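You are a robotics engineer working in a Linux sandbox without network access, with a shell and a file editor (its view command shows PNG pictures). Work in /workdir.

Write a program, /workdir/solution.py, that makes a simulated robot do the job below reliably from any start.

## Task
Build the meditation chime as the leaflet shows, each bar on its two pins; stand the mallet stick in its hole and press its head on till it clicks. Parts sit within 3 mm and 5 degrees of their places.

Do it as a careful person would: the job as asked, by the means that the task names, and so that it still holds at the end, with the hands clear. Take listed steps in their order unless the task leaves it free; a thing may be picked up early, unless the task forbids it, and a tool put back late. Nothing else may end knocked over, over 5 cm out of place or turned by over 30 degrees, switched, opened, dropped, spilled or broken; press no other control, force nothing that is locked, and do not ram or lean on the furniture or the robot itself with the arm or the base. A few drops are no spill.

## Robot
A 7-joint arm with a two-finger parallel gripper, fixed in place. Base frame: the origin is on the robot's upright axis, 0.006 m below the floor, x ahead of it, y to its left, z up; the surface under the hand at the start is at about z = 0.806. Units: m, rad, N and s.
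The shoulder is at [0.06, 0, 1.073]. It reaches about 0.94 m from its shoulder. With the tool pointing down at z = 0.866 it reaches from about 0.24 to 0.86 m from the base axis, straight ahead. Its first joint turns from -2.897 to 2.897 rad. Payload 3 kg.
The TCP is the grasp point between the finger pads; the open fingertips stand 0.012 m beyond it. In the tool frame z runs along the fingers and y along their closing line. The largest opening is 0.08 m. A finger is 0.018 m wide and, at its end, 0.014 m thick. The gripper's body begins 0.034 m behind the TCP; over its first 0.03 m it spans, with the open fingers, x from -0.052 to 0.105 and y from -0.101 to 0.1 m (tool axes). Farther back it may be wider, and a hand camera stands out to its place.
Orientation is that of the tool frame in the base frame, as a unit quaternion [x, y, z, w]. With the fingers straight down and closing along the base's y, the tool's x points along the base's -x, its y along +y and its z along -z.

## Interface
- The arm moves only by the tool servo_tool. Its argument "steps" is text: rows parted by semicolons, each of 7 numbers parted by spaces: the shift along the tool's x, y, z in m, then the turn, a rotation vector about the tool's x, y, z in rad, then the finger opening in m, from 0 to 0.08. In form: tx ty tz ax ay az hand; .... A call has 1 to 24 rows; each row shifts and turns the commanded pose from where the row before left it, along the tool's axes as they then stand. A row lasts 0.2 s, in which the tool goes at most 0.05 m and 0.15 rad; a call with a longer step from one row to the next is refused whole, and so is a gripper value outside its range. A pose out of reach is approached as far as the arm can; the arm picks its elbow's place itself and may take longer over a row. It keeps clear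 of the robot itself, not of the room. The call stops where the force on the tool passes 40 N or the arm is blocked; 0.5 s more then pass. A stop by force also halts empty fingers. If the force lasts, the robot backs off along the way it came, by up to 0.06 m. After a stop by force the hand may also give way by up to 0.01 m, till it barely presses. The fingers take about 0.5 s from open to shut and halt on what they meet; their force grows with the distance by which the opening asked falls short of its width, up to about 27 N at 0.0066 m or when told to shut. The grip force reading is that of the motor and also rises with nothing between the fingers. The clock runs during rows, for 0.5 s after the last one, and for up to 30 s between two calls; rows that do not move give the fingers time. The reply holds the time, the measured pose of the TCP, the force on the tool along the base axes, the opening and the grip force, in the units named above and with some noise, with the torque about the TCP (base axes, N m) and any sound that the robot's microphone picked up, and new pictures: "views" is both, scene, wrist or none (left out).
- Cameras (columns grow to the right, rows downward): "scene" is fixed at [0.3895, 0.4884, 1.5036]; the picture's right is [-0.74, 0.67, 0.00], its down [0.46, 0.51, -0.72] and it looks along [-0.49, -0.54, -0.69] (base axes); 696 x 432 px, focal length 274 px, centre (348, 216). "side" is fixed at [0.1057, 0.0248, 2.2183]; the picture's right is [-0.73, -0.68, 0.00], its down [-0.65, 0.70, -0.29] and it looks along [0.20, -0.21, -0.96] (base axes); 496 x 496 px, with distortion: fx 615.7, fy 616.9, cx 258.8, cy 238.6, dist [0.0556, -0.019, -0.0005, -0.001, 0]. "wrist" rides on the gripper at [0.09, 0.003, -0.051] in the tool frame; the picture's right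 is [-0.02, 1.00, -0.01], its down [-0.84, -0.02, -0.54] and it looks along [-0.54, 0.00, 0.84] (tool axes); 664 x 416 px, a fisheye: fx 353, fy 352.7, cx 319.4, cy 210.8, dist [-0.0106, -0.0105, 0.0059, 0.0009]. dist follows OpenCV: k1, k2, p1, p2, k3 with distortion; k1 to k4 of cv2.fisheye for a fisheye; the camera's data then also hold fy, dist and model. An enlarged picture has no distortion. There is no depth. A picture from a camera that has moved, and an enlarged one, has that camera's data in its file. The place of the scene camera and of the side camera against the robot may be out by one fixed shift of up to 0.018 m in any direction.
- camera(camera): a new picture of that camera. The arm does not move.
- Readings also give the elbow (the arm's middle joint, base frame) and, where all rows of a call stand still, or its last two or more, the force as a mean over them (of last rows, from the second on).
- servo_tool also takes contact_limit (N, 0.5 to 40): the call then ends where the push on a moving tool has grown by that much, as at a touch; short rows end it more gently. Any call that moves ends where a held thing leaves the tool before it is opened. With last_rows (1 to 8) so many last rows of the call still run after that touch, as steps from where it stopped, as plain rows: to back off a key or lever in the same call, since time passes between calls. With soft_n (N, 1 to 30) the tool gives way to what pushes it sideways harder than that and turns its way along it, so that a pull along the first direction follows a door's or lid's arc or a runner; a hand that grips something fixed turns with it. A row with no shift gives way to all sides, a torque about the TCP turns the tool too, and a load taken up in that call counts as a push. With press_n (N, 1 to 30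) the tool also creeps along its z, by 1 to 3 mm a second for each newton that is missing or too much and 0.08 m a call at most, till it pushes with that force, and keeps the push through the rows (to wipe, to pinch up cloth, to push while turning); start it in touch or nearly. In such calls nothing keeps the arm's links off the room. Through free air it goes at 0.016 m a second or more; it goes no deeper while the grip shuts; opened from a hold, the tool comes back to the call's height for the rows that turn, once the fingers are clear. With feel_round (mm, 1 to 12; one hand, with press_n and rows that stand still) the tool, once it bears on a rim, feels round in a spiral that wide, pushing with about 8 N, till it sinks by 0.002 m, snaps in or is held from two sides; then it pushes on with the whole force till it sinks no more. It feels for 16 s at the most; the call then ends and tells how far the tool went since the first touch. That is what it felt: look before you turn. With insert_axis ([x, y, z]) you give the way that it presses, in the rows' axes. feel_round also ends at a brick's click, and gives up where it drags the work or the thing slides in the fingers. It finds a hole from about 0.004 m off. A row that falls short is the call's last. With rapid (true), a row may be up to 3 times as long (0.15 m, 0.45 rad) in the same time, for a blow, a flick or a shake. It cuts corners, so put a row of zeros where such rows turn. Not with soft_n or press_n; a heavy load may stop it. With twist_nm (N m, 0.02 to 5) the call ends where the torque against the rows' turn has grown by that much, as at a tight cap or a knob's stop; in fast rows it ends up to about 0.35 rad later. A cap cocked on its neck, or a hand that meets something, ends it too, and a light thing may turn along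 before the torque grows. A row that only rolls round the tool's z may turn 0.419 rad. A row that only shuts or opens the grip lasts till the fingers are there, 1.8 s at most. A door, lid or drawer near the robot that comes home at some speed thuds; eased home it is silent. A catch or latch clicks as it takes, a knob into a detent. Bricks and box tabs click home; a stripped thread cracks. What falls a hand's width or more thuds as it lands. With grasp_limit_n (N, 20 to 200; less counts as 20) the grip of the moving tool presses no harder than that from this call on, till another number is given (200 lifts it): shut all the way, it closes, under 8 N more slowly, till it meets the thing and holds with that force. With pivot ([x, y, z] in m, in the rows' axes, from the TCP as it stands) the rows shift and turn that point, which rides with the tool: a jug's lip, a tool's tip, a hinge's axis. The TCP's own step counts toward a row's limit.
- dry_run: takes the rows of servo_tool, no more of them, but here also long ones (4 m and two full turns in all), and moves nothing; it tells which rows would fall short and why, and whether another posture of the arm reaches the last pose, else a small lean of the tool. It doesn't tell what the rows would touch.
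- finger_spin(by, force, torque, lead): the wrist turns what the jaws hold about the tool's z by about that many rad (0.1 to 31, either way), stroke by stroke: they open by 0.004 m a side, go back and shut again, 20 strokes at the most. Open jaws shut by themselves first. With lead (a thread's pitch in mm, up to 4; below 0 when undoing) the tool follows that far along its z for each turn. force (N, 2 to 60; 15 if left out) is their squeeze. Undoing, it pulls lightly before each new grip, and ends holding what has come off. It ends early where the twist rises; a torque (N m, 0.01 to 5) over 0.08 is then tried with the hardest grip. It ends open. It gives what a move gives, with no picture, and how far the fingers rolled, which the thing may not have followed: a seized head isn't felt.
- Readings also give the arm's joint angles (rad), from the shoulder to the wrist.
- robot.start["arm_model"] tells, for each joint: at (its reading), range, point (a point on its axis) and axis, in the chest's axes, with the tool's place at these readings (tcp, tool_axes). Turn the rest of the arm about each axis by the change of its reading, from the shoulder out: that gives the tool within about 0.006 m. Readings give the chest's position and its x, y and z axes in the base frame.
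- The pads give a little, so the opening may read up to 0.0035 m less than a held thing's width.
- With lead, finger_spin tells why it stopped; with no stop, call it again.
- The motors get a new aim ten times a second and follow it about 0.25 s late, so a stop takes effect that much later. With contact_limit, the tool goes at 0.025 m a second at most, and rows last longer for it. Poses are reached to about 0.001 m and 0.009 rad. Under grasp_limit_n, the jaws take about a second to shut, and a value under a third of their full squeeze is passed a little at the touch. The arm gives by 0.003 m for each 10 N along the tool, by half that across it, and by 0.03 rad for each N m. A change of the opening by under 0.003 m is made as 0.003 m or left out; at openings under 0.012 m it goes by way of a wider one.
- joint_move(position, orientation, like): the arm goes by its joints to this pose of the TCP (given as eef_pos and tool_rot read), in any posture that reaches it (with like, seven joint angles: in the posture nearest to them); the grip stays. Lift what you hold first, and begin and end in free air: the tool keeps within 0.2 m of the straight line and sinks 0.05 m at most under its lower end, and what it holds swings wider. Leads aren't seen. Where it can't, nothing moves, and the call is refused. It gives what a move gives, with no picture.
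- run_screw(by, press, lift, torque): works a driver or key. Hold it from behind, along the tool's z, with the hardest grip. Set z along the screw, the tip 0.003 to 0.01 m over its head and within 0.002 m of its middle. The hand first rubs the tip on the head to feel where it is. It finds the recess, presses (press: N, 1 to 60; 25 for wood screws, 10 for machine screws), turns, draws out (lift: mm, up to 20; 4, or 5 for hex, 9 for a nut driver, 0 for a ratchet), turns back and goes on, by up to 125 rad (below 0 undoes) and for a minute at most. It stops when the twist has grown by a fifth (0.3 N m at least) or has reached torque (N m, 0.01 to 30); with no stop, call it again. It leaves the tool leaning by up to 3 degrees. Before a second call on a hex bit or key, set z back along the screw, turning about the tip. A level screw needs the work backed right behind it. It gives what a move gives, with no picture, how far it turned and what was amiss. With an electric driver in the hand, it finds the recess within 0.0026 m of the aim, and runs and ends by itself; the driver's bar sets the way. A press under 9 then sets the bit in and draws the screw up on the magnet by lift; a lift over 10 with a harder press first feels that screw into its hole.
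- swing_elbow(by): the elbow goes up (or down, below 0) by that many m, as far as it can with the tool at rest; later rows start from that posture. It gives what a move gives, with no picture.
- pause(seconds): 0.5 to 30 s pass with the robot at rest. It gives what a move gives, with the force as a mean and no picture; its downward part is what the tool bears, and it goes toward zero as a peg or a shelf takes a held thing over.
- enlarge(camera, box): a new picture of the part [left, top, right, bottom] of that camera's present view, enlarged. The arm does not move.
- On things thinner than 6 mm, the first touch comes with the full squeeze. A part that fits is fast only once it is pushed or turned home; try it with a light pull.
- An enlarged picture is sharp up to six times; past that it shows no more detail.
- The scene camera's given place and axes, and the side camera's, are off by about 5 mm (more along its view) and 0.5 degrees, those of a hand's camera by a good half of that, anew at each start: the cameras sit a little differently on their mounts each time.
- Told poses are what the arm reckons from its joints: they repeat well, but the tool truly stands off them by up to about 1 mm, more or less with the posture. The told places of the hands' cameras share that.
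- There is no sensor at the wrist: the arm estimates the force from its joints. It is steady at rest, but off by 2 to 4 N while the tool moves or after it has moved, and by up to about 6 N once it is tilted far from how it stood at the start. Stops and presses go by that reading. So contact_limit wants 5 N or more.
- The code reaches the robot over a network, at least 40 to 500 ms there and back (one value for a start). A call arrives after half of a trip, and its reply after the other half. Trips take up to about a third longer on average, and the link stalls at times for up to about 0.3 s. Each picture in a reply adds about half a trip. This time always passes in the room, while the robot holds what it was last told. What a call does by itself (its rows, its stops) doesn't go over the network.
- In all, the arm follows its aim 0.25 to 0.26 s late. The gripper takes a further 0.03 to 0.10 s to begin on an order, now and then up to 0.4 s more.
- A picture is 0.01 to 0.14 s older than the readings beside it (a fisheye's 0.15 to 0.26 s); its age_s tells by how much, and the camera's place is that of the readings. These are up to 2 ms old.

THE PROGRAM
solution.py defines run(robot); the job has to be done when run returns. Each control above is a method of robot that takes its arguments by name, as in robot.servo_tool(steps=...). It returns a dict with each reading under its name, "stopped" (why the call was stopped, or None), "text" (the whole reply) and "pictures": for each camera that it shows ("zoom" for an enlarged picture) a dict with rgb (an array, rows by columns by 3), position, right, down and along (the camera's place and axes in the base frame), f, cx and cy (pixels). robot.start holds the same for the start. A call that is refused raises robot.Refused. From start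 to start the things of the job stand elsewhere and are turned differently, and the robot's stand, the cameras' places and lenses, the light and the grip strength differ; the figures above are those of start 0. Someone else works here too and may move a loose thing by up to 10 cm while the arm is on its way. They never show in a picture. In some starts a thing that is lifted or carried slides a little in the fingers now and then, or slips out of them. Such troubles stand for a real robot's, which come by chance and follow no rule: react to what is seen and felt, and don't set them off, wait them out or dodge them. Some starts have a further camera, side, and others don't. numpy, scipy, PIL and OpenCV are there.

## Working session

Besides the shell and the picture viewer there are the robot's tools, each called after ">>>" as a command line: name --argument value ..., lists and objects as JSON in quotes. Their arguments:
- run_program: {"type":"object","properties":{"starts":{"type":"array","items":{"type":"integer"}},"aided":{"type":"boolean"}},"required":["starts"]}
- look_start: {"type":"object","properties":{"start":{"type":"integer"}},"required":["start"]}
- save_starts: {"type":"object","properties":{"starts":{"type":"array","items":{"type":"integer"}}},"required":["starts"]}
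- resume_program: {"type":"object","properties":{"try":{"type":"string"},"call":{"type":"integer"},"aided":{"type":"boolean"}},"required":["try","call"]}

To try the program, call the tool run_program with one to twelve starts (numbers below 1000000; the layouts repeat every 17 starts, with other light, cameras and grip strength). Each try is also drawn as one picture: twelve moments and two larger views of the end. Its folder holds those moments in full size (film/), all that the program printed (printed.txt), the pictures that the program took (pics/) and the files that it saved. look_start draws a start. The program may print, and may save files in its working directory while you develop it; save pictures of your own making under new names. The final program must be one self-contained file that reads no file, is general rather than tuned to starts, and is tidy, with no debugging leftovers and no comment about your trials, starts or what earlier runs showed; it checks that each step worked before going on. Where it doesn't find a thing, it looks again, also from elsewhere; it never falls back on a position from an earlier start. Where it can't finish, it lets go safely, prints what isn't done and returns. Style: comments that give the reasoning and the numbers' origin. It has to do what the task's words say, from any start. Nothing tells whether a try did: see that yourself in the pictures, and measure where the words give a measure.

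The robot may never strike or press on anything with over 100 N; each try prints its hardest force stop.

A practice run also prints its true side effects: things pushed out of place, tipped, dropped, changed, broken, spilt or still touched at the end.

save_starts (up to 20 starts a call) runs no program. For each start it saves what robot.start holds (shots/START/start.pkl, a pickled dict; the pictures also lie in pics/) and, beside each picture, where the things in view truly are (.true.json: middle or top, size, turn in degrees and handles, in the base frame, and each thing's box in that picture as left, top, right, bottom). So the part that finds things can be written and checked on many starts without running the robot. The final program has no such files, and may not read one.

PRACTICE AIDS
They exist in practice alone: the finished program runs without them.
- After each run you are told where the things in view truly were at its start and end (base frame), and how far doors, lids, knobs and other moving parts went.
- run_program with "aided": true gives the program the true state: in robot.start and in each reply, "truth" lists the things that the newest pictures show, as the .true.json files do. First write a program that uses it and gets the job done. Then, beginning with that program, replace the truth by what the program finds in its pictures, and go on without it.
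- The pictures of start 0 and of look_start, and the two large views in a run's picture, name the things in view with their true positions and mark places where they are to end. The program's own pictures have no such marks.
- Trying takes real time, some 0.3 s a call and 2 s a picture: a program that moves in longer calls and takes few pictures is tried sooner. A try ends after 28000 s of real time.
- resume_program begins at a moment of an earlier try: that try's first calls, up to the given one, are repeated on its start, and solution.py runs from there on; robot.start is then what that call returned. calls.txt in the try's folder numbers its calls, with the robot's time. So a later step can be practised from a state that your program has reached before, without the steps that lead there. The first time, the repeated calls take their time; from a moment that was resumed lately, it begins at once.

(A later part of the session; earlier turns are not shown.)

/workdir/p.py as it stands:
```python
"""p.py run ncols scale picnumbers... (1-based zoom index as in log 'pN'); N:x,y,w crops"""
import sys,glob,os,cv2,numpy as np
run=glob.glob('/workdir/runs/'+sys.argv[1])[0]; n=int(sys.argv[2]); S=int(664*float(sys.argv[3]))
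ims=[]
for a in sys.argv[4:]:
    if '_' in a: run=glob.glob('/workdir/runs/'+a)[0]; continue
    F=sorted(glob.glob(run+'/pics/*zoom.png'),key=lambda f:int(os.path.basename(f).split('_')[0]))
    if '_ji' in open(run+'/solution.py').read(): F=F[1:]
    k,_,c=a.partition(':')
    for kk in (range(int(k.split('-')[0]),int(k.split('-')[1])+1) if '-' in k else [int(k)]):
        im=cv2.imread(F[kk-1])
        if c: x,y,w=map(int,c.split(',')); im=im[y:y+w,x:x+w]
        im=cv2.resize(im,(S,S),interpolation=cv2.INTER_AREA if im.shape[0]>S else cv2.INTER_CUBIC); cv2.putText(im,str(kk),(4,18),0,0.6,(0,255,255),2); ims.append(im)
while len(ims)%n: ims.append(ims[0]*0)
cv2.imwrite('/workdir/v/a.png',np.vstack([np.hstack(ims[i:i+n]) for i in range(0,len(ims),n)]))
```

>>> run_program --starts '[102,103,104,105,108,109,110,112,113,114,116]'

```text
start 102: the program ran to its end; ended at 1199 s after 626 calls; force stops 0; side effects: none; picture: runs/030_start102/film.png
truly, at the start (base frame, m): chime base middle [0.324, -0.213, 0.829], turned -134.0 degrees; pin bridge middle [0.457, -0.353, 0.829], turned 43.0 degrees; pin bridge middle [0.477, -0.394, 0.829], turned 46.0 degrees; chime bar middle [0.121, -0.442, 0.828], turned 53.0 degrees; chime bar middle [0.618, 0.123, 0.828], turned -133.0 degrees; chime bar middle [0.562, 0.009, 0.828], turned 41.0 degrees; chime bar middle [0.186, -0.41, 0.828], turned 75.0 degrees; chime bar middle [0.039, -0.541, 0.828], turned -141.0 degrees; chime bar middle [0.097, -0.492, 0.828], turned -136.0 degrees; chime bar middle [0.588, 0.029, 0.828], turned -141.0 degrees; chime bar middle [0.513, -0.062, 0.828], turned 54.0 degrees; mallet stick middle [0.355, -0.484, 0.885], turned -35.0 degrees; mallet head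 middle [0.636, -0.144, 0.817], turned -89.0 degrees; add key middle [0.247, -0.614, 0.864], slid to -0.0 (shut 0.0, open 0.002); start key middle [0.221, -0.645, 0.864], slid to -0.0 (shut 0.0, open 0.002); hold timer middle [0.217, -0.641, 0.834], turned -131.0 degrees
truly, at the end (base frame, m): chime base middle [0.324, -0.213, 0.829], turned -134.0 degrees; pin bridge middle [0.308, -0.18, 0.857], turned 49.0 degrees; pin bridge middle [0.358, -0.228, 0.857], turned 43.0 degrees; chime bar middle [0.413, -0.122, 0.864], turned 46.0 degrees; chime bar middle [0.39, -0.146, 0.864], turned -134.0 degrees; chime bar middle [0.367, -0.169, 0.864], turned 46.0 degrees; chime bar middle [0.344, -0.193, 0.864], turned 46.0 degrees; chime bar middle [0.322, -0.216, 0.864], turned -134.0 degrees; chime bar middle [0.299, -0.239, 0.864], turned -134.0 degrees; chime bar middle [0.276, -0.263, 0.864], turned -134.0 degrees; chime bar middle [0.253, -0.286, 0.864], turned 46.0 degrees; mallet stick middle [0.227, -0.313, 0.888], turned -56.0 degrees; mallet head middle [0.227, -0.314, 0.961], turned -114.0 degrees; bar board middle [0.111, -0.474, 0.815], turned -130.0 degrees; bridge board middle [0.48, -0.365, 0.819], turned -137.0 degrees
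truly, parts that move: add key slides from 0 (shut) to 2 (open) mm: -0 at the start, -0 to -0 on the way, -0 at the end; start key slides from 0 (shut) to 2 (open) mm: -0 at the start, -0 to -0 on the way, -0 at the end; middle bench drawer slides from 0 (shut) to 360 (open) mm: 0 at the start, 0 to 0 on the way, 0 at the end; clear key slides from 0 (shut) to 2 (open) mm: -0 at the start, -0 to -0 on the way, -0 at the end
The chime is built, and the mallet stands in its hole with its head on.

start 103: the program ran to its end; ended at 634 s after 380 calls; force stops 0; side effects: none; picture: runs/030_start103/film.png
truly, at the start (base frame, m): chime base middle [0.387, 0.442, 0.829], turned -43.0 degrees; pin bridge middle [0.525, 0.58, 0.829], turned 130.0 degrees; pin bridge middle [0.556, 0.604, 0.829], turned -52.0 degrees; chime bar middle [0.077, 0.726, 0.825], turned -50.0 degrees; chime bar middle [0.631, 0.212, 0.825], turned 126.0 degrees; chime bar middle [0.176, 0.612, 0.825], turned -42.0 degrees; chime bar middle [0.684, 0.139, 0.825], turned 132.0 degrees; chime bar middle [0.59, 0.305, 0.825], turned 114.0 degrees; chime bar middle [0.127, 0.66, 0.825], turned -58.0 degrees; chime bar middle [0.232, 0.598, 0.825], turned 141.0 degrees; chime bar middle [0.668, 0.191, 0.825], turned 122.0 degrees; mallet stick middle [0.663, 0.461, 0.89], turned -82.0 degrees; mallet head middle [0.363, 0.721, 0.824], turned 47.0 degrees; bar board middle [0.149, 0.658, 0.812], turned -44.0 degrees
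truly, at the end (base frame, m): chime base middle [0.387, 0.442, 0.829], turned -43.0 degrees; pin bridge middle [0.351, 0.424, 0.86], turned 140.0 degrees; pin bridge middle [0.402, 0.479, 0.86], turned -47.0 degrees; chime bar middle [0.285, 0.538, 0.867], turned -43.0 degrees; chime bar middle [0.312, 0.513, 0.867], turned 137.0 degrees; chime bar middle [0.338, 0.488, 0.867], turned -43.0 degrees; chime bar middle [0.363, 0.463, 0.867], turned 137.0 degrees; chime bar middle [0.39, 0.439, 0.867], turned 136.0 degrees; chime bar middle [0.416, 0.415, 0.867], turned -43.0 degrees; chime bar middle [0.441, 0.391, 0.867], turned 137.0 degrees; chime bar middle [0.467, 0.365, 0.867], turned 137.0 degrees; mallet stick middle [0.498, 0.338, 0.893], turned -95.0 degrees; mallet head middle [0.498, 0.338, 0.973], turned 2.0 degrees; bar board middle [0.647, 0.205, 0.812], turned -54.0 degrees; add key middle [0.772, 0.33, 0.862], slid to -0.0 (shut 0.0, open 0.002); bridge board middle [0.53, 0.596, 0.818], turned -45.0 degrees
truly, parts that move: middle bench drawer slides from 0 (shut) to 360 (open) mm: 0 at the start, 0 to 0 on the way, 0 at the end; add key slides from 0 (shut) to 2 (open) mm: -0 at the start, -0 to -0 on the way, -0 at the end; start key slides from 0 (shut) to 2 (open) mm: -0 at the start, -0 to -0 on the way, -0 at the end; clear key slides from 0 (shut) to 2 (open) mm: -0 at the start, -0 to -0 on the way, -0 at the end
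The chime is built, and the mallet stands in its hole with its head on.

start 104: the program ran to its end; ended at 674 s after 401 calls; force stops 0; side effects: none; picture: runs/030_start104/film.png
truly, at the start (base frame, m): chime base middle [0.355, 0.349, 0.833], turned -4.0 degrees; pin bridge middle [0.327, 0.547, 0.833], turned -7.0 degrees; pin bridge middle [0.313, 0.598, 0.833], turned 1.0 degrees; chime bar middle [0.63, 0.344, 0.83], turned -22.0 degrees; chime bar middle [0.07, 0.375, 0.83], turned -13.0 degrees; chime bar middle [0.126, 0.398, 0.83], turned -5.0 degrees; chime bar middle [0.785, 0.328, 0.83], turned 4.0 degrees; chime bar middle [-0.072, 0.362, 0.83], turned 6.0 degrees; chime bar middle [-0.011, 0.362, 0.83], turned 18.0 degrees; chime bar middle [0.716, 0.352, 0.83], turned -172.0 degrees; chime bar middle [0.583, 0.354, 0.83], turned 147.0 degrees; mallet stick middle [0.522, 0.565, 0.89], turned -68.0 degrees; mallet head middle [0.056, 0.651, 0.82], turned -43.0 degrees; bar board middle [0.036, 0.381, 0.817], turned 5.0 degrees; bridge board middle [0.324, 0.565, 0.822], turned -2.0 degrees; yoga block middle [-0.078, 0.667, 0.846], turned 84.0 degrees
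truly, at the end (base frame, m): chime base middle [0.353, 0.349, 0.833], turned -4.0 degrees; pin bridge middle [0.337, 0.315, 0.862], turned -1.0 degrees; pin bridge middle [0.342, 0.385, 0.862], turned -7.0 degrees; chime bar middle [0.223, 0.359, 0.869], turned -4.0 degrees; chime bar middle [0.256, 0.355, 0.869], turned -4.0 degrees; chime bar middle [0.289, 0.354, 0.869], turned -4.0 degrees; chime bar middle [0.324, 0.352, 0.869], turned -4.0 degrees; chime bar middle [0.357, 0.349, 0.869], turned -4.0 degrees; chime bar middle [0.39, 0.347, 0.869], turned -4.0 degrees; chime bar middle [0.424, 0.343, 0.869], turned 176.0 degrees; chime bar middle [0.458, 0.341, 0.869], turned 176.0 degrees; mallet stick middle [0.496, 0.339, 0.893], turned -72.0 degrees; mallet head middle [0.496, 0.339, 0.969], turned -105.0 degrees; bar board middle [0.677, 0.341, 0.817], turned 0.0 degrees
truly, parts that move: middle bench drawer slides from 0 (shut) to 360 (open) mm: 0 at the start, 0 to 0 on the way, 0 at the end; add key slides from 0 (shut) to 2 (open) mm: -0 at the start, -0 to -0 on the way, -0 at the end; start key slides from 0 (shut) to 2 (open) mm: -0 at the start, -0 to -0 on the way, -0 at the end; clear key slides from 0 (shut) to 2 (open) mm: -0 at the start, -0 to -0 on the way, -0 at the end; mat spray trigger turns from 0 (shut) to 20 (open) degrees: -0 at the start, -0 to -0 on the way, -0 at the end
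The chime is built, and the mallet stands in its hole with its head on.

start 105: the program ran to its end; ended at 626 s after 377 calls; force stops 0; side effects: none; picture: runs/030_start105/film.png
truly, at the start (base frame, m): chime base middle [0.338, 0.478, 0.815], turned -50.0 degrees; pin bridge middle [0.466, 0.57, 0.815], turned -50.0 degrees; pin bridge middle [0.485, 0.666, 0.815], turned 136.0 degrees; chime bar middle [0.138, 0.69, 0.812], turned 127.0 degrees; chime bar middle [0.535, 0.237, 0.812], turned 147.0 degrees; chime bar middle [0.616, 0.13, 0.812], turned -55.0 degrees; chime bar middle [0.017, 0.753, 0.812], turned 146.0 degrees; chime bar middle [0.146, 0.649, 0.812], turned 131.0 degrees; chime bar middle [0.578, 0.179, 0.812], turned 124.0 degrees; chime bar middle [0.478, 0.245, 0.812], turned 132.0 degrees; chime bar middle [0.088, 0.729, 0.812], turned -30.0 degrees; mallet stick middle [0.581, 0.476, 0.872], turned 121.0 degrees; mallet head middle [0.462, 0.491, 0.803], turned -71.0 degrees; bar board middle [0.092, 0.711, 0.8], turned -41.0 degrees
truly, at the end (base frame, m): chime base middle [0.338, 0.478, 0.815], turned -50.0 degrees; pin bridge middle [0.304, 0.465, 0.844], turned -47.0 degrees; pin bridge middle [0.356, 0.51, 0.844], turned 127.0 degrees; chime bar middle [0.256, 0.576, 0.85], turned 130.0 degrees; chime bar middle [0.276, 0.55, 0.85], turned 130.0 degrees; chime bar middle [0.299, 0.525, 0.85], turned -50.0 degrees; chime bar middle [0.319, 0.5, 0.85], turned 130.0 degrees; chime bar middle [0.34, 0.476, 0.85], turned 130.0 degrees; chime bar middle [0.361, 0.45, 0.85], turned 130.0 degrees; chime bar middle [0.382, 0.425, 0.85], turned 130.0 degrees; chime bar middle [0.403, 0.399, 0.85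], turned -50.0 degrees; mallet stick middle [0.429, 0.371, 0.875], turned 108.0 degrees; mallet head middle [0.429, 0.371, 0.948], turned -60.0 degrees; bar board middle [0.549, 0.207, 0.8], turned -40.0 degrees; bridge board middle [0.47, 0.611, 0.805], turned -50.0 degrees; add key middle [0.691, 0.318, 0.85], slid to -0.0 (shut 0.0, open 0.002)
truly, parts that move: middle bench drawer slides from 0 (shut) to 360 (open) mm: 0 at the start, 0 to 0 on the way, 0 at the end; add key slides from 0 (shut) to 2 (open) mm: -0 at the start, -0 to -0 on the way, -0 at the end; start key slides from 0 (shut) to 2 (open) mm: -0 at the start, -0 to -0 on the way, -0 at the end; mat spray trigger turns from 0 (shut) to 20 (open) degrees: -0 at the start, -0 to -0 on the way, -0 at the end; clear key slides from 0 (shut) to 2 (open) mm: -0 at the start, -0 to -0 on the way, -0 at the end
The chime is built, and the mallet stands in its hole with its head on.

start 108: the program ran to its end; ended at 782 s after 441 calls; force stops 0; side effects: none; picture: runs/030_start108/film.png
truly, at the start (base frame, m): chime base middle [0.417, 0.451, 0.828], turned -54.0 degrees; pin bridge middle [0.544, 0.6, 0.828], turned 120.0 degrees; pin bridge middle [0.585, 0.627, 0.828], turned -55.0 degrees; chime bar middle [0.16, 0.661, 0.825], turned 120.0 degrees; chime bar middle [0.073, 0.753, 0.825], turned -44.0 degrees; chime bar middle [0.635, 0.25, 0.825], turned -19.0 degrees; chime bar middle [0.728, 0.167, 0.825], turned 145.0 degrees; chime bar middle [0.142, 0.69, 0.825], turned 119.0 degrees; chime bar middle [0.687, 0.199, 0.825], turned -54.0 degrees; chime bar middle [0.22, 0.605, 0.825], turned -40.0 degrees; chime bar middle [0.58, 0.275, 0.825],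 turned 139.0 degrees; mallet stick middle [0.661, 0.497, 0.885], turned -124.0 degrees; mallet head middle [0.425, 0.611, 0.816], turned 128.0 degrees
truly, at the end (base frame, m): chime base middle [0.417, 0.451, 0.828], turned -54.0 degrees; pin bridge middle [0.382, 0.441, 0.856], turned 129.0 degrees; pin bridge middle [0.438, 0.482, 0.856], turned 122.0 degrees; chime bar middle [0.343, 0.556, 0.863], turned 126.0 degrees; chime bar middle [0.362, 0.529, 0.863], turned -54.0 degrees; chime bar middle [0.381, 0.501, 0.863], turned -54.0 degrees; chime bar middle [0.4, 0.475, 0.863], turned 126.0 degrees; chime bar middle [0.42, 0.448, 0.863], turned 126.0 degrees; chime bar middle [0.439, 0.422, 0.863], turned -54.0 degrees; chime bar middle [0.458, 0.394, 0.863], turned -54.0 degrees; chime bar middle [0.477, 0.367, 0.863], turned 126.0 degrees; mallet stick middle [0.499, 0.337, 0.888], turned -105.0 degrees; mallet head middle [0.499, 0.337, 0.962], turned 102.0 degrees; bar board middle [0.661, 0.209, 0.813], turned -47.0 degrees; add key middle [0.786, 0.335, 0.863], slid to -0.0 (shut 0.0, open 0.002); start key middle [0.815, 0.307, 0.863], slid to -0.0 (shut 0.0, open 0.002)
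truly, parts that move: middle bench drawer slides from 0 (shut) to 360 (open) mm: 53.5 at the start, 53.5 to 53.5 on the way, 53.5 at the end; add key slides from 0 (shut) to 2 (open) mm: -0 at the start, -0 to -0 on the way, -0 at the end; start key slides from 0 (shut) to 2 (open) mm: -0 at the start, -0 to -0 on the way, -0 at the end; clear key slides from 0 (shut) to 2 (open) mm: -0 at the start, -0 to -0 on the way, -0 at the end
The chime is built, and the mallet stands in its hole with its head on.

start 109: the program ran to its end; ended at 735 s after 372 calls; force stops 0; side effects: none; picture: runs/030_start109/film.png
truly, at the start (base frame, m): chime base middle [0.491, 0.02, 0.831], turned -93.0 degrees; pin bridge middle [0.631, 0.069, 0.831], turned 78.0 degrees; pin bridge middle [0.67, 0.063, 0.831], turned -99.0 degrees; chime bar middle [0.416, 0.468, 0.828], turned 93.0 degrees; chime bar middle [0.405, -0.261, 0.828], turned 86.0 degrees; chime bar middle [0.429, 0.325, 0.828], turned 75.0 degrees; chime bar middle [0.405, -0.221, 0.828], turned -95.0 degrees; chime bar middle [0.406, 0.282, 0.828], turned 83.0 degrees; chime bar middle [0.432, -0.369, 0.828], turned -72.0 degrees; chime bar middle [0.441, 0.4, 0.828], turned 111.0 degrees; chime bar middle [0.404, -0.308, 0.828], turned -83.0 degrees; mallet stick middle [0.644, -0.113, 0.888], turned 77.0 degrees; mallet head middle [0.603, 0.245, 0.827], turned 142.0 degrees; add key middle [0.605, -0.311, 0.866], slid to -0.0 (shut 0.0, open 0.002); start key middle [0.602, -0.351, 0.866], slid to -0.0 (shut 0.0, open 0.002); bar board middle [0.418, -0.298, 0.815], turned -86.0 degrees
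truly, at the end (base frame, m): chime base middle [0.49, 0.021, 0.831], turned -93.0 degrees; pin bridge middle [0.457, 0.035, 0.86], turned 90.0 degrees; pin bridge middle [0.526, 0.032, 0.86], turned -96.0 degrees; chime bar middle [0.497, 0.15, 0.867], turned 88.0 degrees; chime bar middle [0.495, 0.117, 0.867], turned 88.0 degrees; chime bar middle [0.494, 0.084, 0.867], turned 87.0 degrees; chime bar middle [0.492, 0.051, 0.867], turned -92.0 degrees; chime bar middle [0.49, 0.017, 0.867], turned 88.0 degrees; chime bar middle [0.488, -0.016, 0.867], turned -92.0 degrees; chime bar middle [0.486, -0.05, 0.867], turned 87.0 degrees; chime bar middle [0.485, -0.083, 0.867], turned -93.0 degrees; mallet stick middle [0.484, -0.121, 0.891], turned 76.0 degrees; mallet head middle [0.484, -0.121, 0.966], turned 114.0 degrees; bridge board middle [0.644, 0.063, 0.821], turned -90.0 degrees; add key middle [0.605, -0.311, 0.866], slid to -0.0 (shut 0.0, open 0.002); bar board middle [0.418, -0.298, 0.815], turned -86.0 degrees
truly, parts that move: add key slides from 0 (shut) to 2 (open) mm: -0 at the start, -0 to -0 on the way, -0 at the end; start key slides from 0 (shut) to 2 (open) mm: -0 at the start, -0 to -0 on the way, -0 at the end; middle bench drawer slides from 0 (shut) to 360 (open) mm: 0 at the start, 0 to 0 on the way, 0 at the end; clear key slides from 0 (shut) to 2 (open) mm: -0 at the start, -0 to -0 on the way, -0 at the end; mat spray trigger turns from 0 (shut) to 20 (open) degrees: -0 at the start, -0 to -0 on the way, -0 at the end; left bench drawer slides from 0 (shut) to 360 (open) mm: 0 at the start, 0 to 0 on the way, 0 at the end
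The chime is built, and the mallet stands in its hole with its head on.

start 110: the program ran to its end; ended at 707 s after 397 calls; force stops 0; side effects: none; picture: runs/030_start110/film.png
truly, at the start (base frame, m): chime base middle [0.394, 0.424, 0.822], turned -45.0 degrees; pin bridge middle [0.514, 0.504, 0.822], turned 130.0 degrees; pin bridge middle [0.56, 0.546, 0.822], turned 130.0 degrees; chime bar middle [0.153, 0.642, 0.817], turned 119.0 degrees; chime bar middle [0.665, 0.06, 0.817], turned 162.0 degrees; chime bar middle [0.104, 0.744, 0.817], turned 109.0 degrees; chime bar middle [0.552, 0.161, 0.817], turned -48.0 degrees; chime bar middle [0.131, 0.688, 0.817], turned 113.0 degrees; chime bar middle [0.525, 0.226, 0.817], turned 135.0 degrees; chime bar middle [0.591, 0.13, 0.817], turned 127.0 degrees; chime bar middle [0.189, 0.583, 0.817], turned -78.0 degrees; mallet stick middle [0.652, 0.399, 0.881], turned 3.0 degrees; mallet head middle [0.323, 0.701, 0.809], turned 51.0 degrees; bar board middle [0.59, 0.144, 0.805], turned -45.0 degrees
truly, at the end (base frame, m): chime base middle [0.394, 0.424, 0.822], turned -45.0 degrees; pin bridge middle [0.36, 0.408, 0.851], turned 139.0 degrees; pin bridge middle [0.409, 0.458, 0.851], turned 132.0 degrees; chime bar middle [0.299, 0.516, 0.858], turned 135.0 degrees; chime bar middle [0.324, 0.494, 0.858], turned 136.0 degrees; chime bar middle [0.349, 0.469, 0.858], turned 135.0 degrees; chime bar middle [0.372, 0.445, 0.858], turned -45.0 degrees; chime bar middle [0.397, 0.422, 0.858], turned 135.0 degrees; chime bar middle [0.421, 0.397, 0.858], turned 135.0 degrees; chime bar middle [0.445, 0.373, 0.858], turned 135.0 degrees; chime bar middle [0.47,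 0.348, 0.858], turned -45.0 degrees; mallet stick middle [0.498, 0.322, 0.884], turned 17.0 degrees; mallet head middle [0.498, 0.322, 0.96], turned 8.0 degrees; bar board middle [0.59, 0.144, 0.805], turned -45.0 degrees; add key middle [0.744, 0.277, 0.856], slid to -0.0 (shut 0.0, open 0.002); bridge board middle [0.538, 0.539, 0.811], turned -51.0 degrees
truly, parts that move: middle bench drawer slides from 0 (shut) to 360 (open) mm: 0 at the start, 0 to 0 on the way, 0 at the end; add key slides from 0 (shut) to 2 (open) mm: -0 at the start, -0 to -0 on the way, -0 at the end; start key slides from 0 (shut) to 2 (open) mm: -0 at the start, -0 to -0 on the way, -0 at the end; mat spray trigger turns from 0 (shut) to 20 (open) degrees: -0 at the start, -0 to -0 on the way, -0 at the end; clear key slides from 0 (shut) to 2 (open) mm: -0 at the start, -0 to -0 on the way, -0 at the end
The chime is built, and the mallet stands in its hole with its head on.

start 112: the program ran to its end; ended at 673 s after 395 calls; force stops 0; side effects: none; picture: runs/030_start112/film.png
truly, at the start (base frame, m): chime base middle [0.439, 0.027, 0.832], turned -87.0 degrees; pin bridge middle [0.572, 0.03, 0.833], turned 86.0 degrees; pin bridge middle [0.642, 0.008, 0.833], turned 91.0 degrees; chime bar middle [0.417, 0.351, 0.83], turned 73.0 degrees; chime bar middle [0.421, -0.302, 0.83], turned -96.0 degrees; chime bar middle [0.415, 0.407, 0.83], turned -103.0 degrees; chime bar middle [0.439, 0.456, 0.83], turned -116.0 degrees; chime bar middle [0.386, -0.408, 0.83], turned 94.0 degrees; chime bar middle [0.41, -0.353, 0.83], turned 100.0 degrees; chime bar middle [0.408, 0.28, 0.83], turned -104.0 degrees; chime bar middle [0.425, -0.248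, 0.83], turned 70.0 degrees; mallet stick middle [0.565, -0.138, 0.89], turned 103.0 degrees; mallet head middle [0.575, 0.275, 0.82], turned 45.0 degrees; bridge board middle [0.599, 0.028, 0.822], turned -94.0 degrees; chime leaflet middle [0.803, 0.019, 0.941], turned -92.0 degrees; bar board middle [0.424, 0.358, 0.817], turned -93.0 degrees
truly, at the end (base frame, m): chime base middle [0.439, 0.027, 0.832], turned -87.0 degrees; pin bridge middle [0.403, 0.038, 0.862], turned 96.0 degrees; pin bridge middle [0.473, 0.042, 0.862], turned 90.0 degrees; chime bar middle [0.432, 0.158, 0.869], turned 93.0 degrees; chime bar middle [0.434, 0.125, 0.869], turned -87.0 degrees; chime bar middle [0.436, 0.091, 0.869], turned -87.0 degrees; chime bar middle [0.438, 0.057, 0.869], turned -87.0 degrees; chime bar middle [0.439, 0.023, 0.869], turned 93.0 degrees; chime bar middle [0.441, -0.011, 0.869], turned 93.0 degrees; chime bar middle [0.442, -0.044, 0.869], turned -87.0 degrees; chime bar middle [0.444, -0.078, 0.869], turned 93.0 degrees; mallet stick middle [0.447, -0.117, 0.893], turned 110.0 degrees; mallet head middle [0.447, -0.116, 0.969], turned -73.0 degrees; bar board middle [0.416, -0.313, 0.817], turned -98.0 degrees; add key middle [0.577, -0.326, 0.867], slid to -0.0 (shut 0.0, open 0.002); bridge board middle [0.599, 0.028, 0.822], turned -94.0 degrees
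truly, parts that move: middle bench drawer slides from 0 (shut) to 360 (open) mm: 0 at the start, 0 to 0 on the way, 0 at the end; add key slides from 0 (shut) to 2 (open) mm: -0 at the start, -0 to -0 on the way, -0 at the end; start key slides from 0 (shut) to 2 (open) mm: -0 at the start, -0 to -0 on the way, -0 at the end; mat spray trigger turns from 0 (shut) to 20 (open) degrees: -0 at the start, -0 to -0 on the way, -0 at the end; clear key slides from 0 (shut) to 2 (open) mm: -0 at the start, -0 to -0 on the way, -0 at the end
The chime is built, and the mallet stands in its hole with its head on.

start 113: the program ran to its end; ended at 1028 s after 583 calls; force stops 0; side effects: none; picture: runs/030_start113/film.png
truly, at the start (base frame, m): chime base middle [0.34, 0.431, 0.818], turned -44.0 degrees; pin bridge middle [0.462, 0.503, 0.818], turned 130.0 degrees; pin bridge middle [0.475, 0.549, 0.818], turned 133.0 degrees; chime bar middle [0.521, 0.194, 0.814], turned 112.0 degrees; chime bar middle [0.123, 0.62, 0.814], turned 152.0 degrees; chime bar middle [0.495, 0.236, 0.814], turned -57.0 degrees; chime bar middle [0.154, 0.58, 0.814], turned -43.0 degrees; chime bar middle [0.074, 0.638, 0.814], turned -34.0 degrees; chime bar middle [0.578, 0.062, 0.814], turned 129.0 degrees; chime bar middle [0.016, 0.671, 0.814], turned -3.0 degrees; chime bar middle [0.539, 0.12, 0.814], turned -72.0 degrees; mallet stick middle [0.598, 0.396, 0.876], turned 14.0 degrees; mallet head middle [0.316, 0.821, 0.806], turned -34.0 degrees; bar board middle [0.086, 0.639, 0.802], turned -35.0 degrees
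truly, at the end (base frame, m): chime base middle [0.34, 0.431, 0.818], turned -44.0 degrees; pin bridge middle [0.306, 0.415, 0.847], turned 139.0 degrees; pin bridge middle [0.355, 0.466, 0.847], turned 133.0 degrees; chime bar middle [0.245, 0.524, 0.854], turned 136.0 degrees; chime bar middle [0.269, 0.5, 0.854], turned 136.0 degrees; chime bar middle [0.294, 0.477, 0.854], turned -44.0 degrees; chime bar middle [0.318, 0.453, 0.854], turned -44.0 degrees; chime bar middle [0.342, 0.429, 0.854], turned -44.0 degrees; chime bar middle [0.367, 0.405, 0.854], turned 136.0 degrees; chime bar middle [0.391, 0.381, 0.854], turned -44.0 degrees; chime bar middle [0.415, 0.357, 0.854], turned -44.0 degrees; mallet stick middle [0.443, 0.331, 0.879], turned 23.0 degrees; mallet head middle [0.316, 0.821, 0.806], turned -34.0 degrees; yoga block middle [0.19, 0.888, 0.907], turned -60.0 degrees; bar board middle [0.086, 0.639, 0.802], turned -35.0 degrees
truly, parts that move: start key slides from 0 (shut) to 2 (open) mm: -0 at the start, -0 to -0 on the way, -0 at the end; clear key slides from 0 (shut) to 2 (open) mm: -0 at the start, -0 to -0 on the way, -0 at the end; middle bench drawer slides from 0 (shut) to 360 (open) mm: 39.5 at the start, 39.5 to 39.5 on the way, 39.5 at the end; mat spray trigger turns from 0 (shut) to 20 (open) degrees: -0 at the start, -0 to -0 on the way, -0 at the end; add key slides from 0 (shut) to 2 (open) mm: -0 at the start, -0 to -0 on the way, -0 at the end
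Stopped: the head couldn't be fitted. Not in place: head.

start 114: the program ran to its end; ended at 878 s after 458 calls; force stops 0; side effects: none; picture: runs/030_start114/film.png
truly, at the start (base frame, m): chime base middle [0.427, 0.402, 0.814], turned -33.0 degrees; pin bridge middle [0.555, 0.533, 0.815], turned 131.0 degrees; pin bridge middle [0.572, 0.576, 0.815], turned 127.0 degrees; chime bar middle [0.253, 0.56, 0.811], turned -47.0 degrees; chime bar middle [0.193, 0.595, 0.811], turned 146.0 degrees; chime bar middle [0.147, 0.683, 0.811], turned 141.0 degrees; chime bar middle [0.631, 0.156, 0.811], turned -69.0 degrees; chime bar middle [0.699, 0.068, 0.811], turned -55.0 degrees; chime bar middle [0.597, 0.209, 0.811], turned -38.0 degrees; chime bar middle [0.673, 0.133, 0.811], turned -68.0 degrees; chime bar middle [0.165, 0.638, 0.811], turned 132.0 degrees; mallet stick middle [0.698, 0.397, 0.871], turned 146.0 degrees; mallet head middle [0.562, 0.423, 0.802], turned -91.0 degrees; bar board middle [0.185, 0.616, 0.799], turned -48.0 degrees
truly, at the end (base frame, m): chime base middle [0.427, 0.402, 0.814], turned -33.0 degrees; pin bridge middle [0.397, 0.38, 0.843], turned 150.0 degrees; pin bridge middle [0.435, 0.438, 0.843], turned 143.0 degrees; chime bar middle [0.321, 0.473, 0.849], turned -34.0 degrees; chime bar middle [0.348, 0.455, 0.849], turned 146.0 degrees; chime bar middle [0.375, 0.436, 0.849], turned 147.0 degrees; chime bar middle [0.402, 0.418, 0.849], turned 147.0 degrees; chime bar middle [0.429, 0.4, 0.849], turned -33.0 degrees; chime bar middle [0.456, 0.382, 0.849], turned -33.0 degrees; chime bar middle [0.484, 0.363, 0.849], turned -33.0 degrees; chime bar middle [0.512, 0.346, 0.849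], turned 147.0 degrees; mallet stick middle [0.544, 0.326, 0.874], turned 145.0 degrees; mallet head middle [0.544, 0.326, 0.947], turned -92.0 degrees; bridge board middle [0.573, 0.545, 0.804], turned -47.0 degrees; add key middle [0.781, 0.266, 0.849], slid to -0.0 (shut 0.0, open 0.002); bar board middle [0.658, 0.133, 0.799], turned -55.0 degrees
truly, parts that move: middle bench drawer slides from 0 (shut) to 360 (open) mm: 41.4 at the start, 41.4 to 41.4 on the way, 41.4 at the end; add key slides from 0 (shut) to 2 (open) mm: -0 at the start, -0 to -0 on the way, -0 at the end; start key slides from 0 (shut) to 2 (open) mm: -0 at the start, -0 to -0 on the way, -0 at the end; clear key slides from 0 (shut) to 2 (open) mm: -0 at the start, -0 to -0 on the way, -0 at the end; mat spray trigger turns from 0 (shut) to 20 (open) degrees: -0 at the start, -0 to -0 on the way, -0 at the end
The chime is built, and the mallet stands in its hole with its head on.

start 116: the program ran to its end; ended at 1647 s after 749 calls; force stops 2, the hardest at 40 N; side effects: none; picture: runs/030_start116/film.png
truly, at the start (base frame, m): chime base middle [0.511, 0.171, 0.815], turned -96.0 degrees; pin bridge middle [0.62, 0.143, 0.815], turned 95.0 degrees; pin bridge middle [0.666, 0.189, 0.815], turned 95.0 degrees; chime bar middle [0.422, 0.47, 0.811], turned 88.0 degrees; chime bar middle [0.518, -0.146, 0.811], turned -79.0 degrees; chime bar middle [0.484, -0.242, 0.811], turned 82.0 degrees; chime bar middle [0.405, 0.392, 0.811], turned -86.0 degrees; chime bar middle [0.434, 0.601, 0.811], turned -96.0 degrees; chime bar middle [0.519, -0.084, 0.811], turned 87.0 degrees; chime bar middle [0.438, 0.526, 0.811], turned -117.0 degrees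; chime bar middle [0.518, -0.202, 0.811], turned 95.0 degrees; mallet stick middle [0.658, 0.004, 0.871], turned 8.0 degrees; mallet head middle [0.673, 0.487, 0.803], turned -44.0 degrees; bar board middle [0.423, 0.5, 0.799], turned -92.0 degrees
truly, at the end (base frame, m): chime base middle [0.511, 0.171, 0.815], turned -96.0 degrees; pin bridge middle [0.479, 0.186, 0.843], turned 88.0 degrees; pin bridge middle [0.547, 0.18, 0.843], turned 81.0 degrees; chime bar middle [0.524, 0.297, 0.85], turned 85.0 degrees; chime bar middle [0.52, 0.264, 0.85], turned -95.0 degrees; chime bar middle [0.517, 0.232, 0.85], turned 85.0 degrees; chime bar middle [0.514, 0.199, 0.85], turned -95.0 degrees; chime bar middle [0.511, 0.166, 0.85], turned -95.0 degrees; chime bar middle [0.508, 0.134, 0.85], turned 85.0 degrees; chime bar middle [0.504, 0.102, 0.85], turned -96.0 degrees; chime bar middle [0.501, 0.069, 0.85], turned -95.0 degrees; mallet stick middle [0.497, 0.033, 0.874], turned 2.0 degrees; mallet head middle [0.745, 0.513, 0.803], turned -51.0 degrees; yoga block middle [0.682, 0.649, 0.829], turned 5.0 degrees; chime leaflet middle [0.866, 0.256, 0.924], turned -77.0 degrees; yoga block middle [0.932, 0.663, 0.829], turned 91.0 degrees
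truly, parts that move: middle bench drawer slides from 0 (shut) to 360 (open) mm: 0 at the start, 0 to 0 on the way, 0 at the end; add key slides from 0 (shut) to 2 (open) mm: -0 at the start, -0 to -0 on the way, -0 at the end; start key slides from 0 (shut) to 2 (open) mm: -0 at the start, -0 to -0 on the way, -0 at the end; clear key slides from 0 (shut) to 2 (open) mm: -0 at the start, -0 to -0 on the way, -0 at the end; mat spray trigger turns from 0 (shut) to 20 (open) degrees: -0 at the start, -0 to -0 on the way, -0 at the end
Stopped: the head couldn't be fitted. Not in place: head.
```

```bash
cd /workdir; ./T 030 | cut -c1-420
```

```text
#030_start102 >p4:{'out of reach, approached as far as arm c >p4:{'out of reach, approached as far as arm c red+ ora+ yel+ gre+ tea+ blu+ pur+ whi+ bri+ bri+ sti+ hea+
p81 stick: g2 L+ =2.3
p91 head: sock16/42 >p96:arm was blocked; commanded pose is now mea !p96:hand's way sock16/56 g22 layp101 sock11/45 g1 L P12 L P12 L P12 L P12 L P12 L P12 L P12 L P12 layp123 !p126:head isn't hea+ sock76/130 g50 layp134 >p134:{'wrist leant on something, up to 5 N': '' sock14/37 g1 layp139 g1 L P12 P20 =0.4
p150 review: =0.5 =0.9 =0.6 =0.3 =1.0 =0.9 =0.8 =0.4 =0.2
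#030_start103
p40 orange: slidep41 g3 L =1.0
p83 stick: g4 L =3.3
p104 review: =0.2 =0.9 =1.0 =0.7 =0.5 =1.0 =0.8 =1.4 =0.9
#030_start104
p52 green: g15 L L =1.3
p94 head: !p99:head isn't hea+ g9 L P12 P20 =0.7
p113 review: =1.1 =0.6 =1.7 =1.6 =0.8 =1.3 =1.0 =0.8 =0.6
#030_start105
p34 red: slidep35 g2 L =1.0
p104 review: =0.5 =1.1 =0.4 =0.1 =0.7 =0.5 =1.0 =0.8 =0.6
#030_start108
p82 stick: g14 L+ =2.8
p105 review: =0.8 =0.9 =0.5 =0.9 =0.5 =1.1 =0.8 =0.9 =0.3
#030_start109
p82 stick: g2 L =3.0
p103 review: =0.8 =0.5 =0.4 =0.3 =0.7 =0.7 =1.1 =1.3 =1.1
#030_start110
p22 bridge: g2 L L =1.5
p42 orange: g2 !p44:orange bar slipped ora+ g2 L =1.4
p91 stick: g2 L L =3.8
p112 review: =0.7 =1.5 =0.7 =0.9 =1.1 =0.4 =0.9 =1.0 =0.5
#030_start112
p82 stick: g2 L =3.5
p103 review: =1.1 =1.4 =0.9 =0.4 =0.5 =0.5 =0.9 =0.5 =1.5
#030_start113
p52 green: g7 !p54:green bar slipped gre+ g10 L =1.1
p99 head: sock15/38 !p103:head is out of reach !p106:head is out of reach !p109:head is out of reach !p112:head is out of reach !p115:head is out of reach !p118:head is out of reach !p121:head is out of reach !p124:head is out of reach !p127:head is out of reach !p130:head is out of reach !p133:head is out of reach !p136:head is out of reach !p139:head is out of reach !p142:head is out of reach !p
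#030_start114
p52 green: g4 !p54:green bar slipped gre? gre+ g2 layp61 !p64:green bar isn't gre+ slidep70 !p72:green bar isn't gre? gre+ g16 L =0.7
p128 review: =0.9 =0.7 =0.5 =0.7 =0.8 =1.1 =1.3 =0.6 =0.2
#030_start116
p46 yellow: g10 !p48:yellow bar slipped yel+ g9 L =0.8
p83 white: g2 !p85:white bar slipped whi+ g2 L =1.2
p106 head: !p111:head isn't hea+ !p119:hand's way !p123:hand's way !p128:hand's way >p132:force on tool passed its limit at 40 N (re !p132:hand's way !p137:hand's way !p141:hand's way !p146:hand's way >p150:force on tool passed its limit at 40 N (re !p150:hand's way !p155:hand's way !p159:hand's way !p163:hand's way !p167:hand's way !p172:hand's way !p176:hand's way !p180:hand's way !p184:hand's w
```

```bash
cd /workdir && for s in 113 116; do echo "## $s"; awk '/===== head/{f=1} f' runs/030_start$s/log.txt | cut -d' ' -f2,4- | cut -c1-170 | head -42; done
```

```text
## 113
p99 ===== head
p99 travel at 238.83
p100 travel at 178.03
p101 travel at 193.45
p101 travel at 193.45
p102 refit head 1.00 [0.3 -0.5 -1.1 -0.0 -0.0 0.0] 
p102 plan 66.15 19.00 [-3.4 -2.9 5.2] [-7.1 26.5 -50.3] -12.79 44.10
p102 travel at 163.16
p102 felt down 1
p103 refit head 1.00 [0.3 0.3 0.0 -0.0 -0.0 0.0] 
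p103 socket 15.00 38.52
p103 SETBACK the head is out of reach
p103 travel at 161.75
p104 travel at 176.62
p105 travel at 192.04
p105 travel at 192.04
p105 off aim [-1.3 1.3 0.5 1.6 2.3 -4.1]
p106 refit head 0.95 [-0.0 0.7 0.1 0.0 0.0 0.0] 
p106 SETBACK the head is out of reach
p106 travel at 201.75
p107 travel at 176.60
p108 travel at 192.02
p108 travel at 192.02
p109 refit head 0.95 [-0.3 -0.4 -0.2 0.0 0.0 -0.0] 
p109 SETBACK the head is out of reach
p109 travel at 201.73
p110 travel at 176.33
p111 travel at 191.75
p111 travel at 191.75
p112 refit head 0.95 [0.2 -0.0 0.3 0.0 0.0 0.0] 
p112 SETBACK the head is out of reach
p112 travel at 201.46
p113 travel at 176.65
p114 travel at 192.07
p114 travel at 192.07
p115 refit head 0.94 [0.1 0.1 0.1 0.0 0.0 0.0] 
p115 SETBACK the head is out of reach
p115 travel at 201.78
p116 travel at 176.77
p117 travel at 192.19
p117 travel at 192.19
p118 refit head 0.97 [-0.4 -0.5 -0.2 0.0 0.0 0.0] 
## 116
p106 ===== head
p106 travel at 236.74
p106 off aim [1.9 0.8 0.4 -2.4 -1.4 -3.5]
p107 travel at 167.31
p108 travel at 167.31
p109 refit head 1.00 [1.7 -0.5 -3.8 0.0 -0.0 0.0] 
p109 plan 19.36 4.00 [-3.8 -1.4 4.0] [-0.0 0.0 -57.3] 26.29 43.01
p109 travel at 167.31
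p110 refit head 1.00 [0.1 0.1 0.2 0.0 -0.0 0.0] 
p110 socket 0.00 66.41
p110 plan 20.22 4.00 [-3.7 -1.5 4.0] [-0.0 0.0 -57.3] 28.94 43.01
p110 travel at 113.43
p111 refit head 0.80 [0.2 0.1 -0.2 0.0 -0.0 0.0] 
p111 SETBACK the head isn't where it was
p111 travel at 240.42
p114 refit head 0.95 [2.3 0.9 -3.6 0.0 -0.0 0.0] 
p114     head 0.78 0.95 [-361.9 203.1 -23.8] [0.0 0.0 10.0]
p114 spotted head 1.34 
p114 travel at 240.42
p115 travel at 178.61
p116 travel at 178.61
p117 refit head 0.99 [-0.1 -0.5 -1.2 0.0 -0.0 -0.0] 
p117 plan 250.59 19.00 [-1.5 -4.2 5.6] [27.3 2.9 -50.3] 104.46 43.01
p117 travel at 178.61
p118 refit head 0.99 [-0.5 0.1 0.4 -0.0 -0.0 -0.0] 
p118 socket 0.00 50.70
p118 plan 253.46 19.00 [-1.4 -4.2 5.6] [27.2 3.6 -50.3] 105.80 43.01
p118 travel at 114.63
p119 refit head 1.00 [-0.1 -0.1 0.2 0.0 -0.0 0.0] 
p119 settled 4 [4.4 -0.5 -7.5 2.3 0.5 5.5]
p119 move ended stopped in row 3: the force on the tool changed by as much as was aske [12.1 -1.3 -38.7 52.7 -1.7 19.9] [2.1 -0.1 3.4]
p119 at grasp [9.2 -0.8 -35.6 16.0 -0.6 9.0] [2.1 -0.1 3.4] 42.90
p119 SETBACK something is in the hand's way
p119 travel at 163.63
p119 off aim [0.6 1.8 0.0 9.6 7.7 0.7]
p120 travel at 177.98
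p121 travel at 177.98
p122 refit head 1.00 [0.8 -0.1 -0.5 -0.0 0.0 -0.0] 
p122 plan 256.58 19.00 [-1.4 -4.2 5.6] [27.2 3.7 -50.3] -73.86 43.01
p122 travel at 177.98
p123 refit head 0.98 [-0.1 0.1 -0.5 -0.0 -0.0 -0.0] 
p123 socket 0.00 66.41
```

```bash
cd /workdir && python3 p.py 030_start116 4 0.42 109 111 112 116 >/dev/null && cp v/a.png v/b.png && python3 p.py 030_start113 4 0.42 100 101 102 103 >/dev/null && cp v/a.png v/c.png && python3 p.py 030_start102 4 0.42 92 93 94 95 >/dev/null && python3 -c "
import cv2,numpy as np
cv2.imwrite('v/a.png',np.vstack([cv2.imread('v/%s.png'%n) for n in 'bca']))"; awk '/def socket_way/{f=1} f' src/20_view.py | head -50; awk '/===== head/{f=1} f' runs/030_start102/log.txt | cut -d' ' -f2,4- | grep -v "travel at\|settled\|chime" | cut -c1-130 | head -50
```

```text
def socket_way(head, views, others, mm):
    """The way that the head's flat faces: where the ball looks cut off, or dark for its socket.

    Nothing of that shows while it rests on the flat.
    """
    ways = unit(np.random.default_rng(0).normal(size=(2000, 3)))
    score = np.zeros(len(ways))
    for view in views:
        # One ray for each square millimetre of the ball, short of its blurred rim.
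        sight = unit(head.place - view.eye)
        grid = square_grid(pose(turn=np.linalg.svd(sight[None])[2][::-1].T), HEAD_RADIUS + 6, 1)
        rgb, rays = lookup(view.rgb, view.project(head.place + grid * mm)), grid.reshape(-1, 3)
        # Shading darkens the ball toward its rim; only the socket is darker than all round it.
        red = rgb[..., 0] * (np.linalg.norm(grid, axis=2) < HEAD_RADIUS)
        plain = red > 0.8 * cv2.morphologyEx(red, cv2.MORPH_CLOSE, np.ones((11, 11)))
        plain &= paint_likeness(rgb, HEAD_PAINT) > 0.2
        points, spread = head.place + rays * mm, (rays ** 2).sum(axis=1)
        used = (spread < (HEAD_RADIUS - 0.6) ** 2) & view.shows(points)
        used &= ~np.any([other.hides(points, view.eye) for other in others], axis=0)
        short, slant = HEAD_FLAT - ways @ rays.T, (ways @ sight)[:, None]
        cut_off = -short > abs(slant) * np.sqrt(np.maximum(HEAD_RADIUS ** 2 - spread, 0))
        socket = (slant < 0) & (spread + (short / slant) ** 2 < HEAD_FLAT ** 2 + SOCKET_RADIUS ** 2)
        score += (cut_off | socket) @ (used * (1 - 2 * plain.ravel()))
    note("socket", score.max(), np.degrees(np.arccos(-ways[score.argmax()][2])))  #dev
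    return ways[score.argmax()] if score.max() > 12 else -UP


def stereo_points(first, second, middle, half):
    """Points on whatever stands on the bench, from two views side by side.

    Laid onto the bench's plane, the two pictures differ only by a shift along their
    baseline, which grows with a thing's height.
    """
    cell = 1.25 * MM
    frame = pose(middle, (0, 0, heading(second.eye - first.eye)))
    (left, left_valid, places), (right, right_valid, _) = (v.on_plane(frame, half, cell) for v in (first, second))
    right = np.uint8(np.clip(right * (left[left_valid].mean(0) / right[right_valid].mean(0)), 0, 255))
    matcher = cv2.StereoSGBM_create(-4, 80, 5, P1=300, P2=2400, disp12MaxDiff=1, uniquenessRatio=12,
                                    speckleWindowSize=400, speckleRange=1, mode=cv2.STEREO_SGBM_MODE_HH)
    pad = ((0, 0), (80, 4), (0, 0))
    shift = matcher.compute(np.pad(left, pad), np.pad(right, pad))[:, 80:-4] / 16
    rows, columns = np.indices(shift.shape)
    left_valid, right_valid = (cv2.erode(np.uint8(v), np.ones((7, 7))) > 0 for v in (left_valid, right_valid))
    good = left_valid & right_valid[rows, np.clip(columns - np.int32(shift), 0, len(left) - 1)] & (shift > 0)
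    good[1::2] = good[:, 1::2] = False
    share = shift[good] * cell / (shift[good] * cell + np.linalg.norm(second.eye - first.eye))
    return places[good] + (first.eye - places[good]) * share[:, None]


def board_points(view, middle, half, base, loads):
p91 ===== head
p94 refit head 0.96 [0.7 0.5 0.6 0.0 0.0 0.0] 
p94 plan 1.01 1.00 [-0.0 0.0 4.0] [0.0 -0.0 -57.3] -107.89 42.95
p95 refit head 0.96 [0.0 0.1 -0.1 -0.0 0.0 -0.0] 
p95 socket 16.00 42.59
p95 plan 8.63 1.00 [1.6 0.2 5.7] [-0.0 -0.0 -57.3] 149.25 42.95
p96 refit head 0.95 [-0.3 -0.3 0.5 -0.0 -0.0 0.0] 
p96   > servo_tool stopped in row 24: the arm was blocked; the commanded pose is now the measured one {'the wrist leant on somethi
p96 move ended stopped in row 24: the arm was blocked; the commanded pose is now the  [0.9 -2.4 -2.6 4.0 2.4 2.8] [-0.7 0.2 1.4]
p96 at grasp [1.2 -1.6 -4.1 4.0 2.4 2.8] [-0.7 0.2 1.4] 43.00
p96 SETBACK something is in the hand's way
p99 refit head 0.93 [0.1 0.1 -0.4 -0.0 0.0 -0.0] 
p99 plan 14.83 13.00 [1.5 0.2 3.7] [-22.1 -2.9 -52.8] -23.29 42.95
p100 refit head 0.93 [-0.0 0.1 0.0 -0.0 0.0 -0.0] 
p100 socket 16.00 56.67
p100 plan 22.02 22.00 [3.7 0.2 3.8] [-36.7 -3.9 -43.8] -27.34 42.95
p101 refit head 0.93 [0.2 -0.3 0.0 -0.0 -0.0 0.0] 
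p101 move ended stopped in row 23: the force on the tool changed by as much as was ask [-0.7 0.8 -2.6 -0.0 0.1 -4.1] [-2.5 1.1 1.0
p101 at grasp [-0.7 0.8 -2.6 -0.0 0.1 -4.1] [-2.5 1.1 1.0] 42.70
p101 gripped 25.50 26.95 31.00 [-2.3 -0.2 -0.4]
p101 lay down -69.37 [-0.0 -0.0 10.0]
p101 off aim [0.2 -1.9 -0.9 -2.1 -2.2 -0.9]
p104 refit head 0.85 [-0.3 0.1 -0.4 -0.0 0.0 0.0] 
p104 plan 1.01 1.00 [-0.0 0.0 4.0] [0.0 -0.0 -57.3] -102.13 42.95
p105 refit head 0.89 [0.3 -0.0 0.2 -0.0 0.0 -0.0] 
p105 socket 11.00 45.69
p105 plan 1.01 1.00 [0.0 0.0 4.0] [-0.0 -0.0 -57.3] -103.49 42.95
p106 refit head 0.87 [0.2 0.0 -0.0 -0.0 0.0 -0.0] 
p106 at grasp [-0.7 0.8 0.4 -2.8 0.4 2.0] [-0.7 -0.7 1.7] 42.30
p106 gripped 25.20 26.95 31.20 [-0.8 -0.8 2.0]
p106 place cost 0.01
p106 off aim [-1.0 -0.3 2.4 -0.2 3.1 -7.5]
p107 refit head 0.80 [0.5 -0.1 2.2 0.0 0.0 -0.0] 
p107 in hand [-0.1 0.1 4.1] [-9.9 8.3 -999.9]
p107 refit stick 0.94 [0.1 0.0 -0.3 0.9 1.4 7.9] 
p108 refit head 0.80 [-0.1 0.0 0.1 -0.0 -0.0 0.0] 
p108 in hand [-0.2 -0.0 4.0] [-9.9 8.3 -999.9]
p108 refit stick 0.94 [-0.1 0.0 0.2 0.7 -1.1 10.0] 
p108 move ended stopped in row 5: the force on the tool changed by as much as was aske [-1.1 0.8 -27.0 -1.4 0.5 3.3] [-2.1 -0.4 1.
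p108 lowered [0.7 0.8 15.0] [-2.1 -0.4 1.7]
p108 head press 12 [0.9 1.0 14.8] [-1.8 -0.5 4.8] 
p108 is on? [0.9 1.0 14.8] 0.00 0.00
p109 refit head 0.80 [-0.1 0.0 0.4 -0.0 0.0 0.0] 
p109 in hand [-0.2 -0.1 3.7] [-9.9 8.3 -999.9]
p109 refit stick 0.93 [0.1 0.1 0.3 -0.2 1.2 7.3] 
p109 is on? [1.0 1.2 14.7] 0.00 0.00
p109 off aim [0.1 0.4 1.9 -6.3 -2.4 0.5]
p110 refit head 0.82 [0.0 -0.0 2.2 0.0 0.0 0.0] 
p110 in hand [0.1 -0.2 3.7] [-5.7 1.5 -1000.0]
p110 refit stick 0.94 [0.2 0.1 -0.6 0.6 -1.1 11.0] 
```

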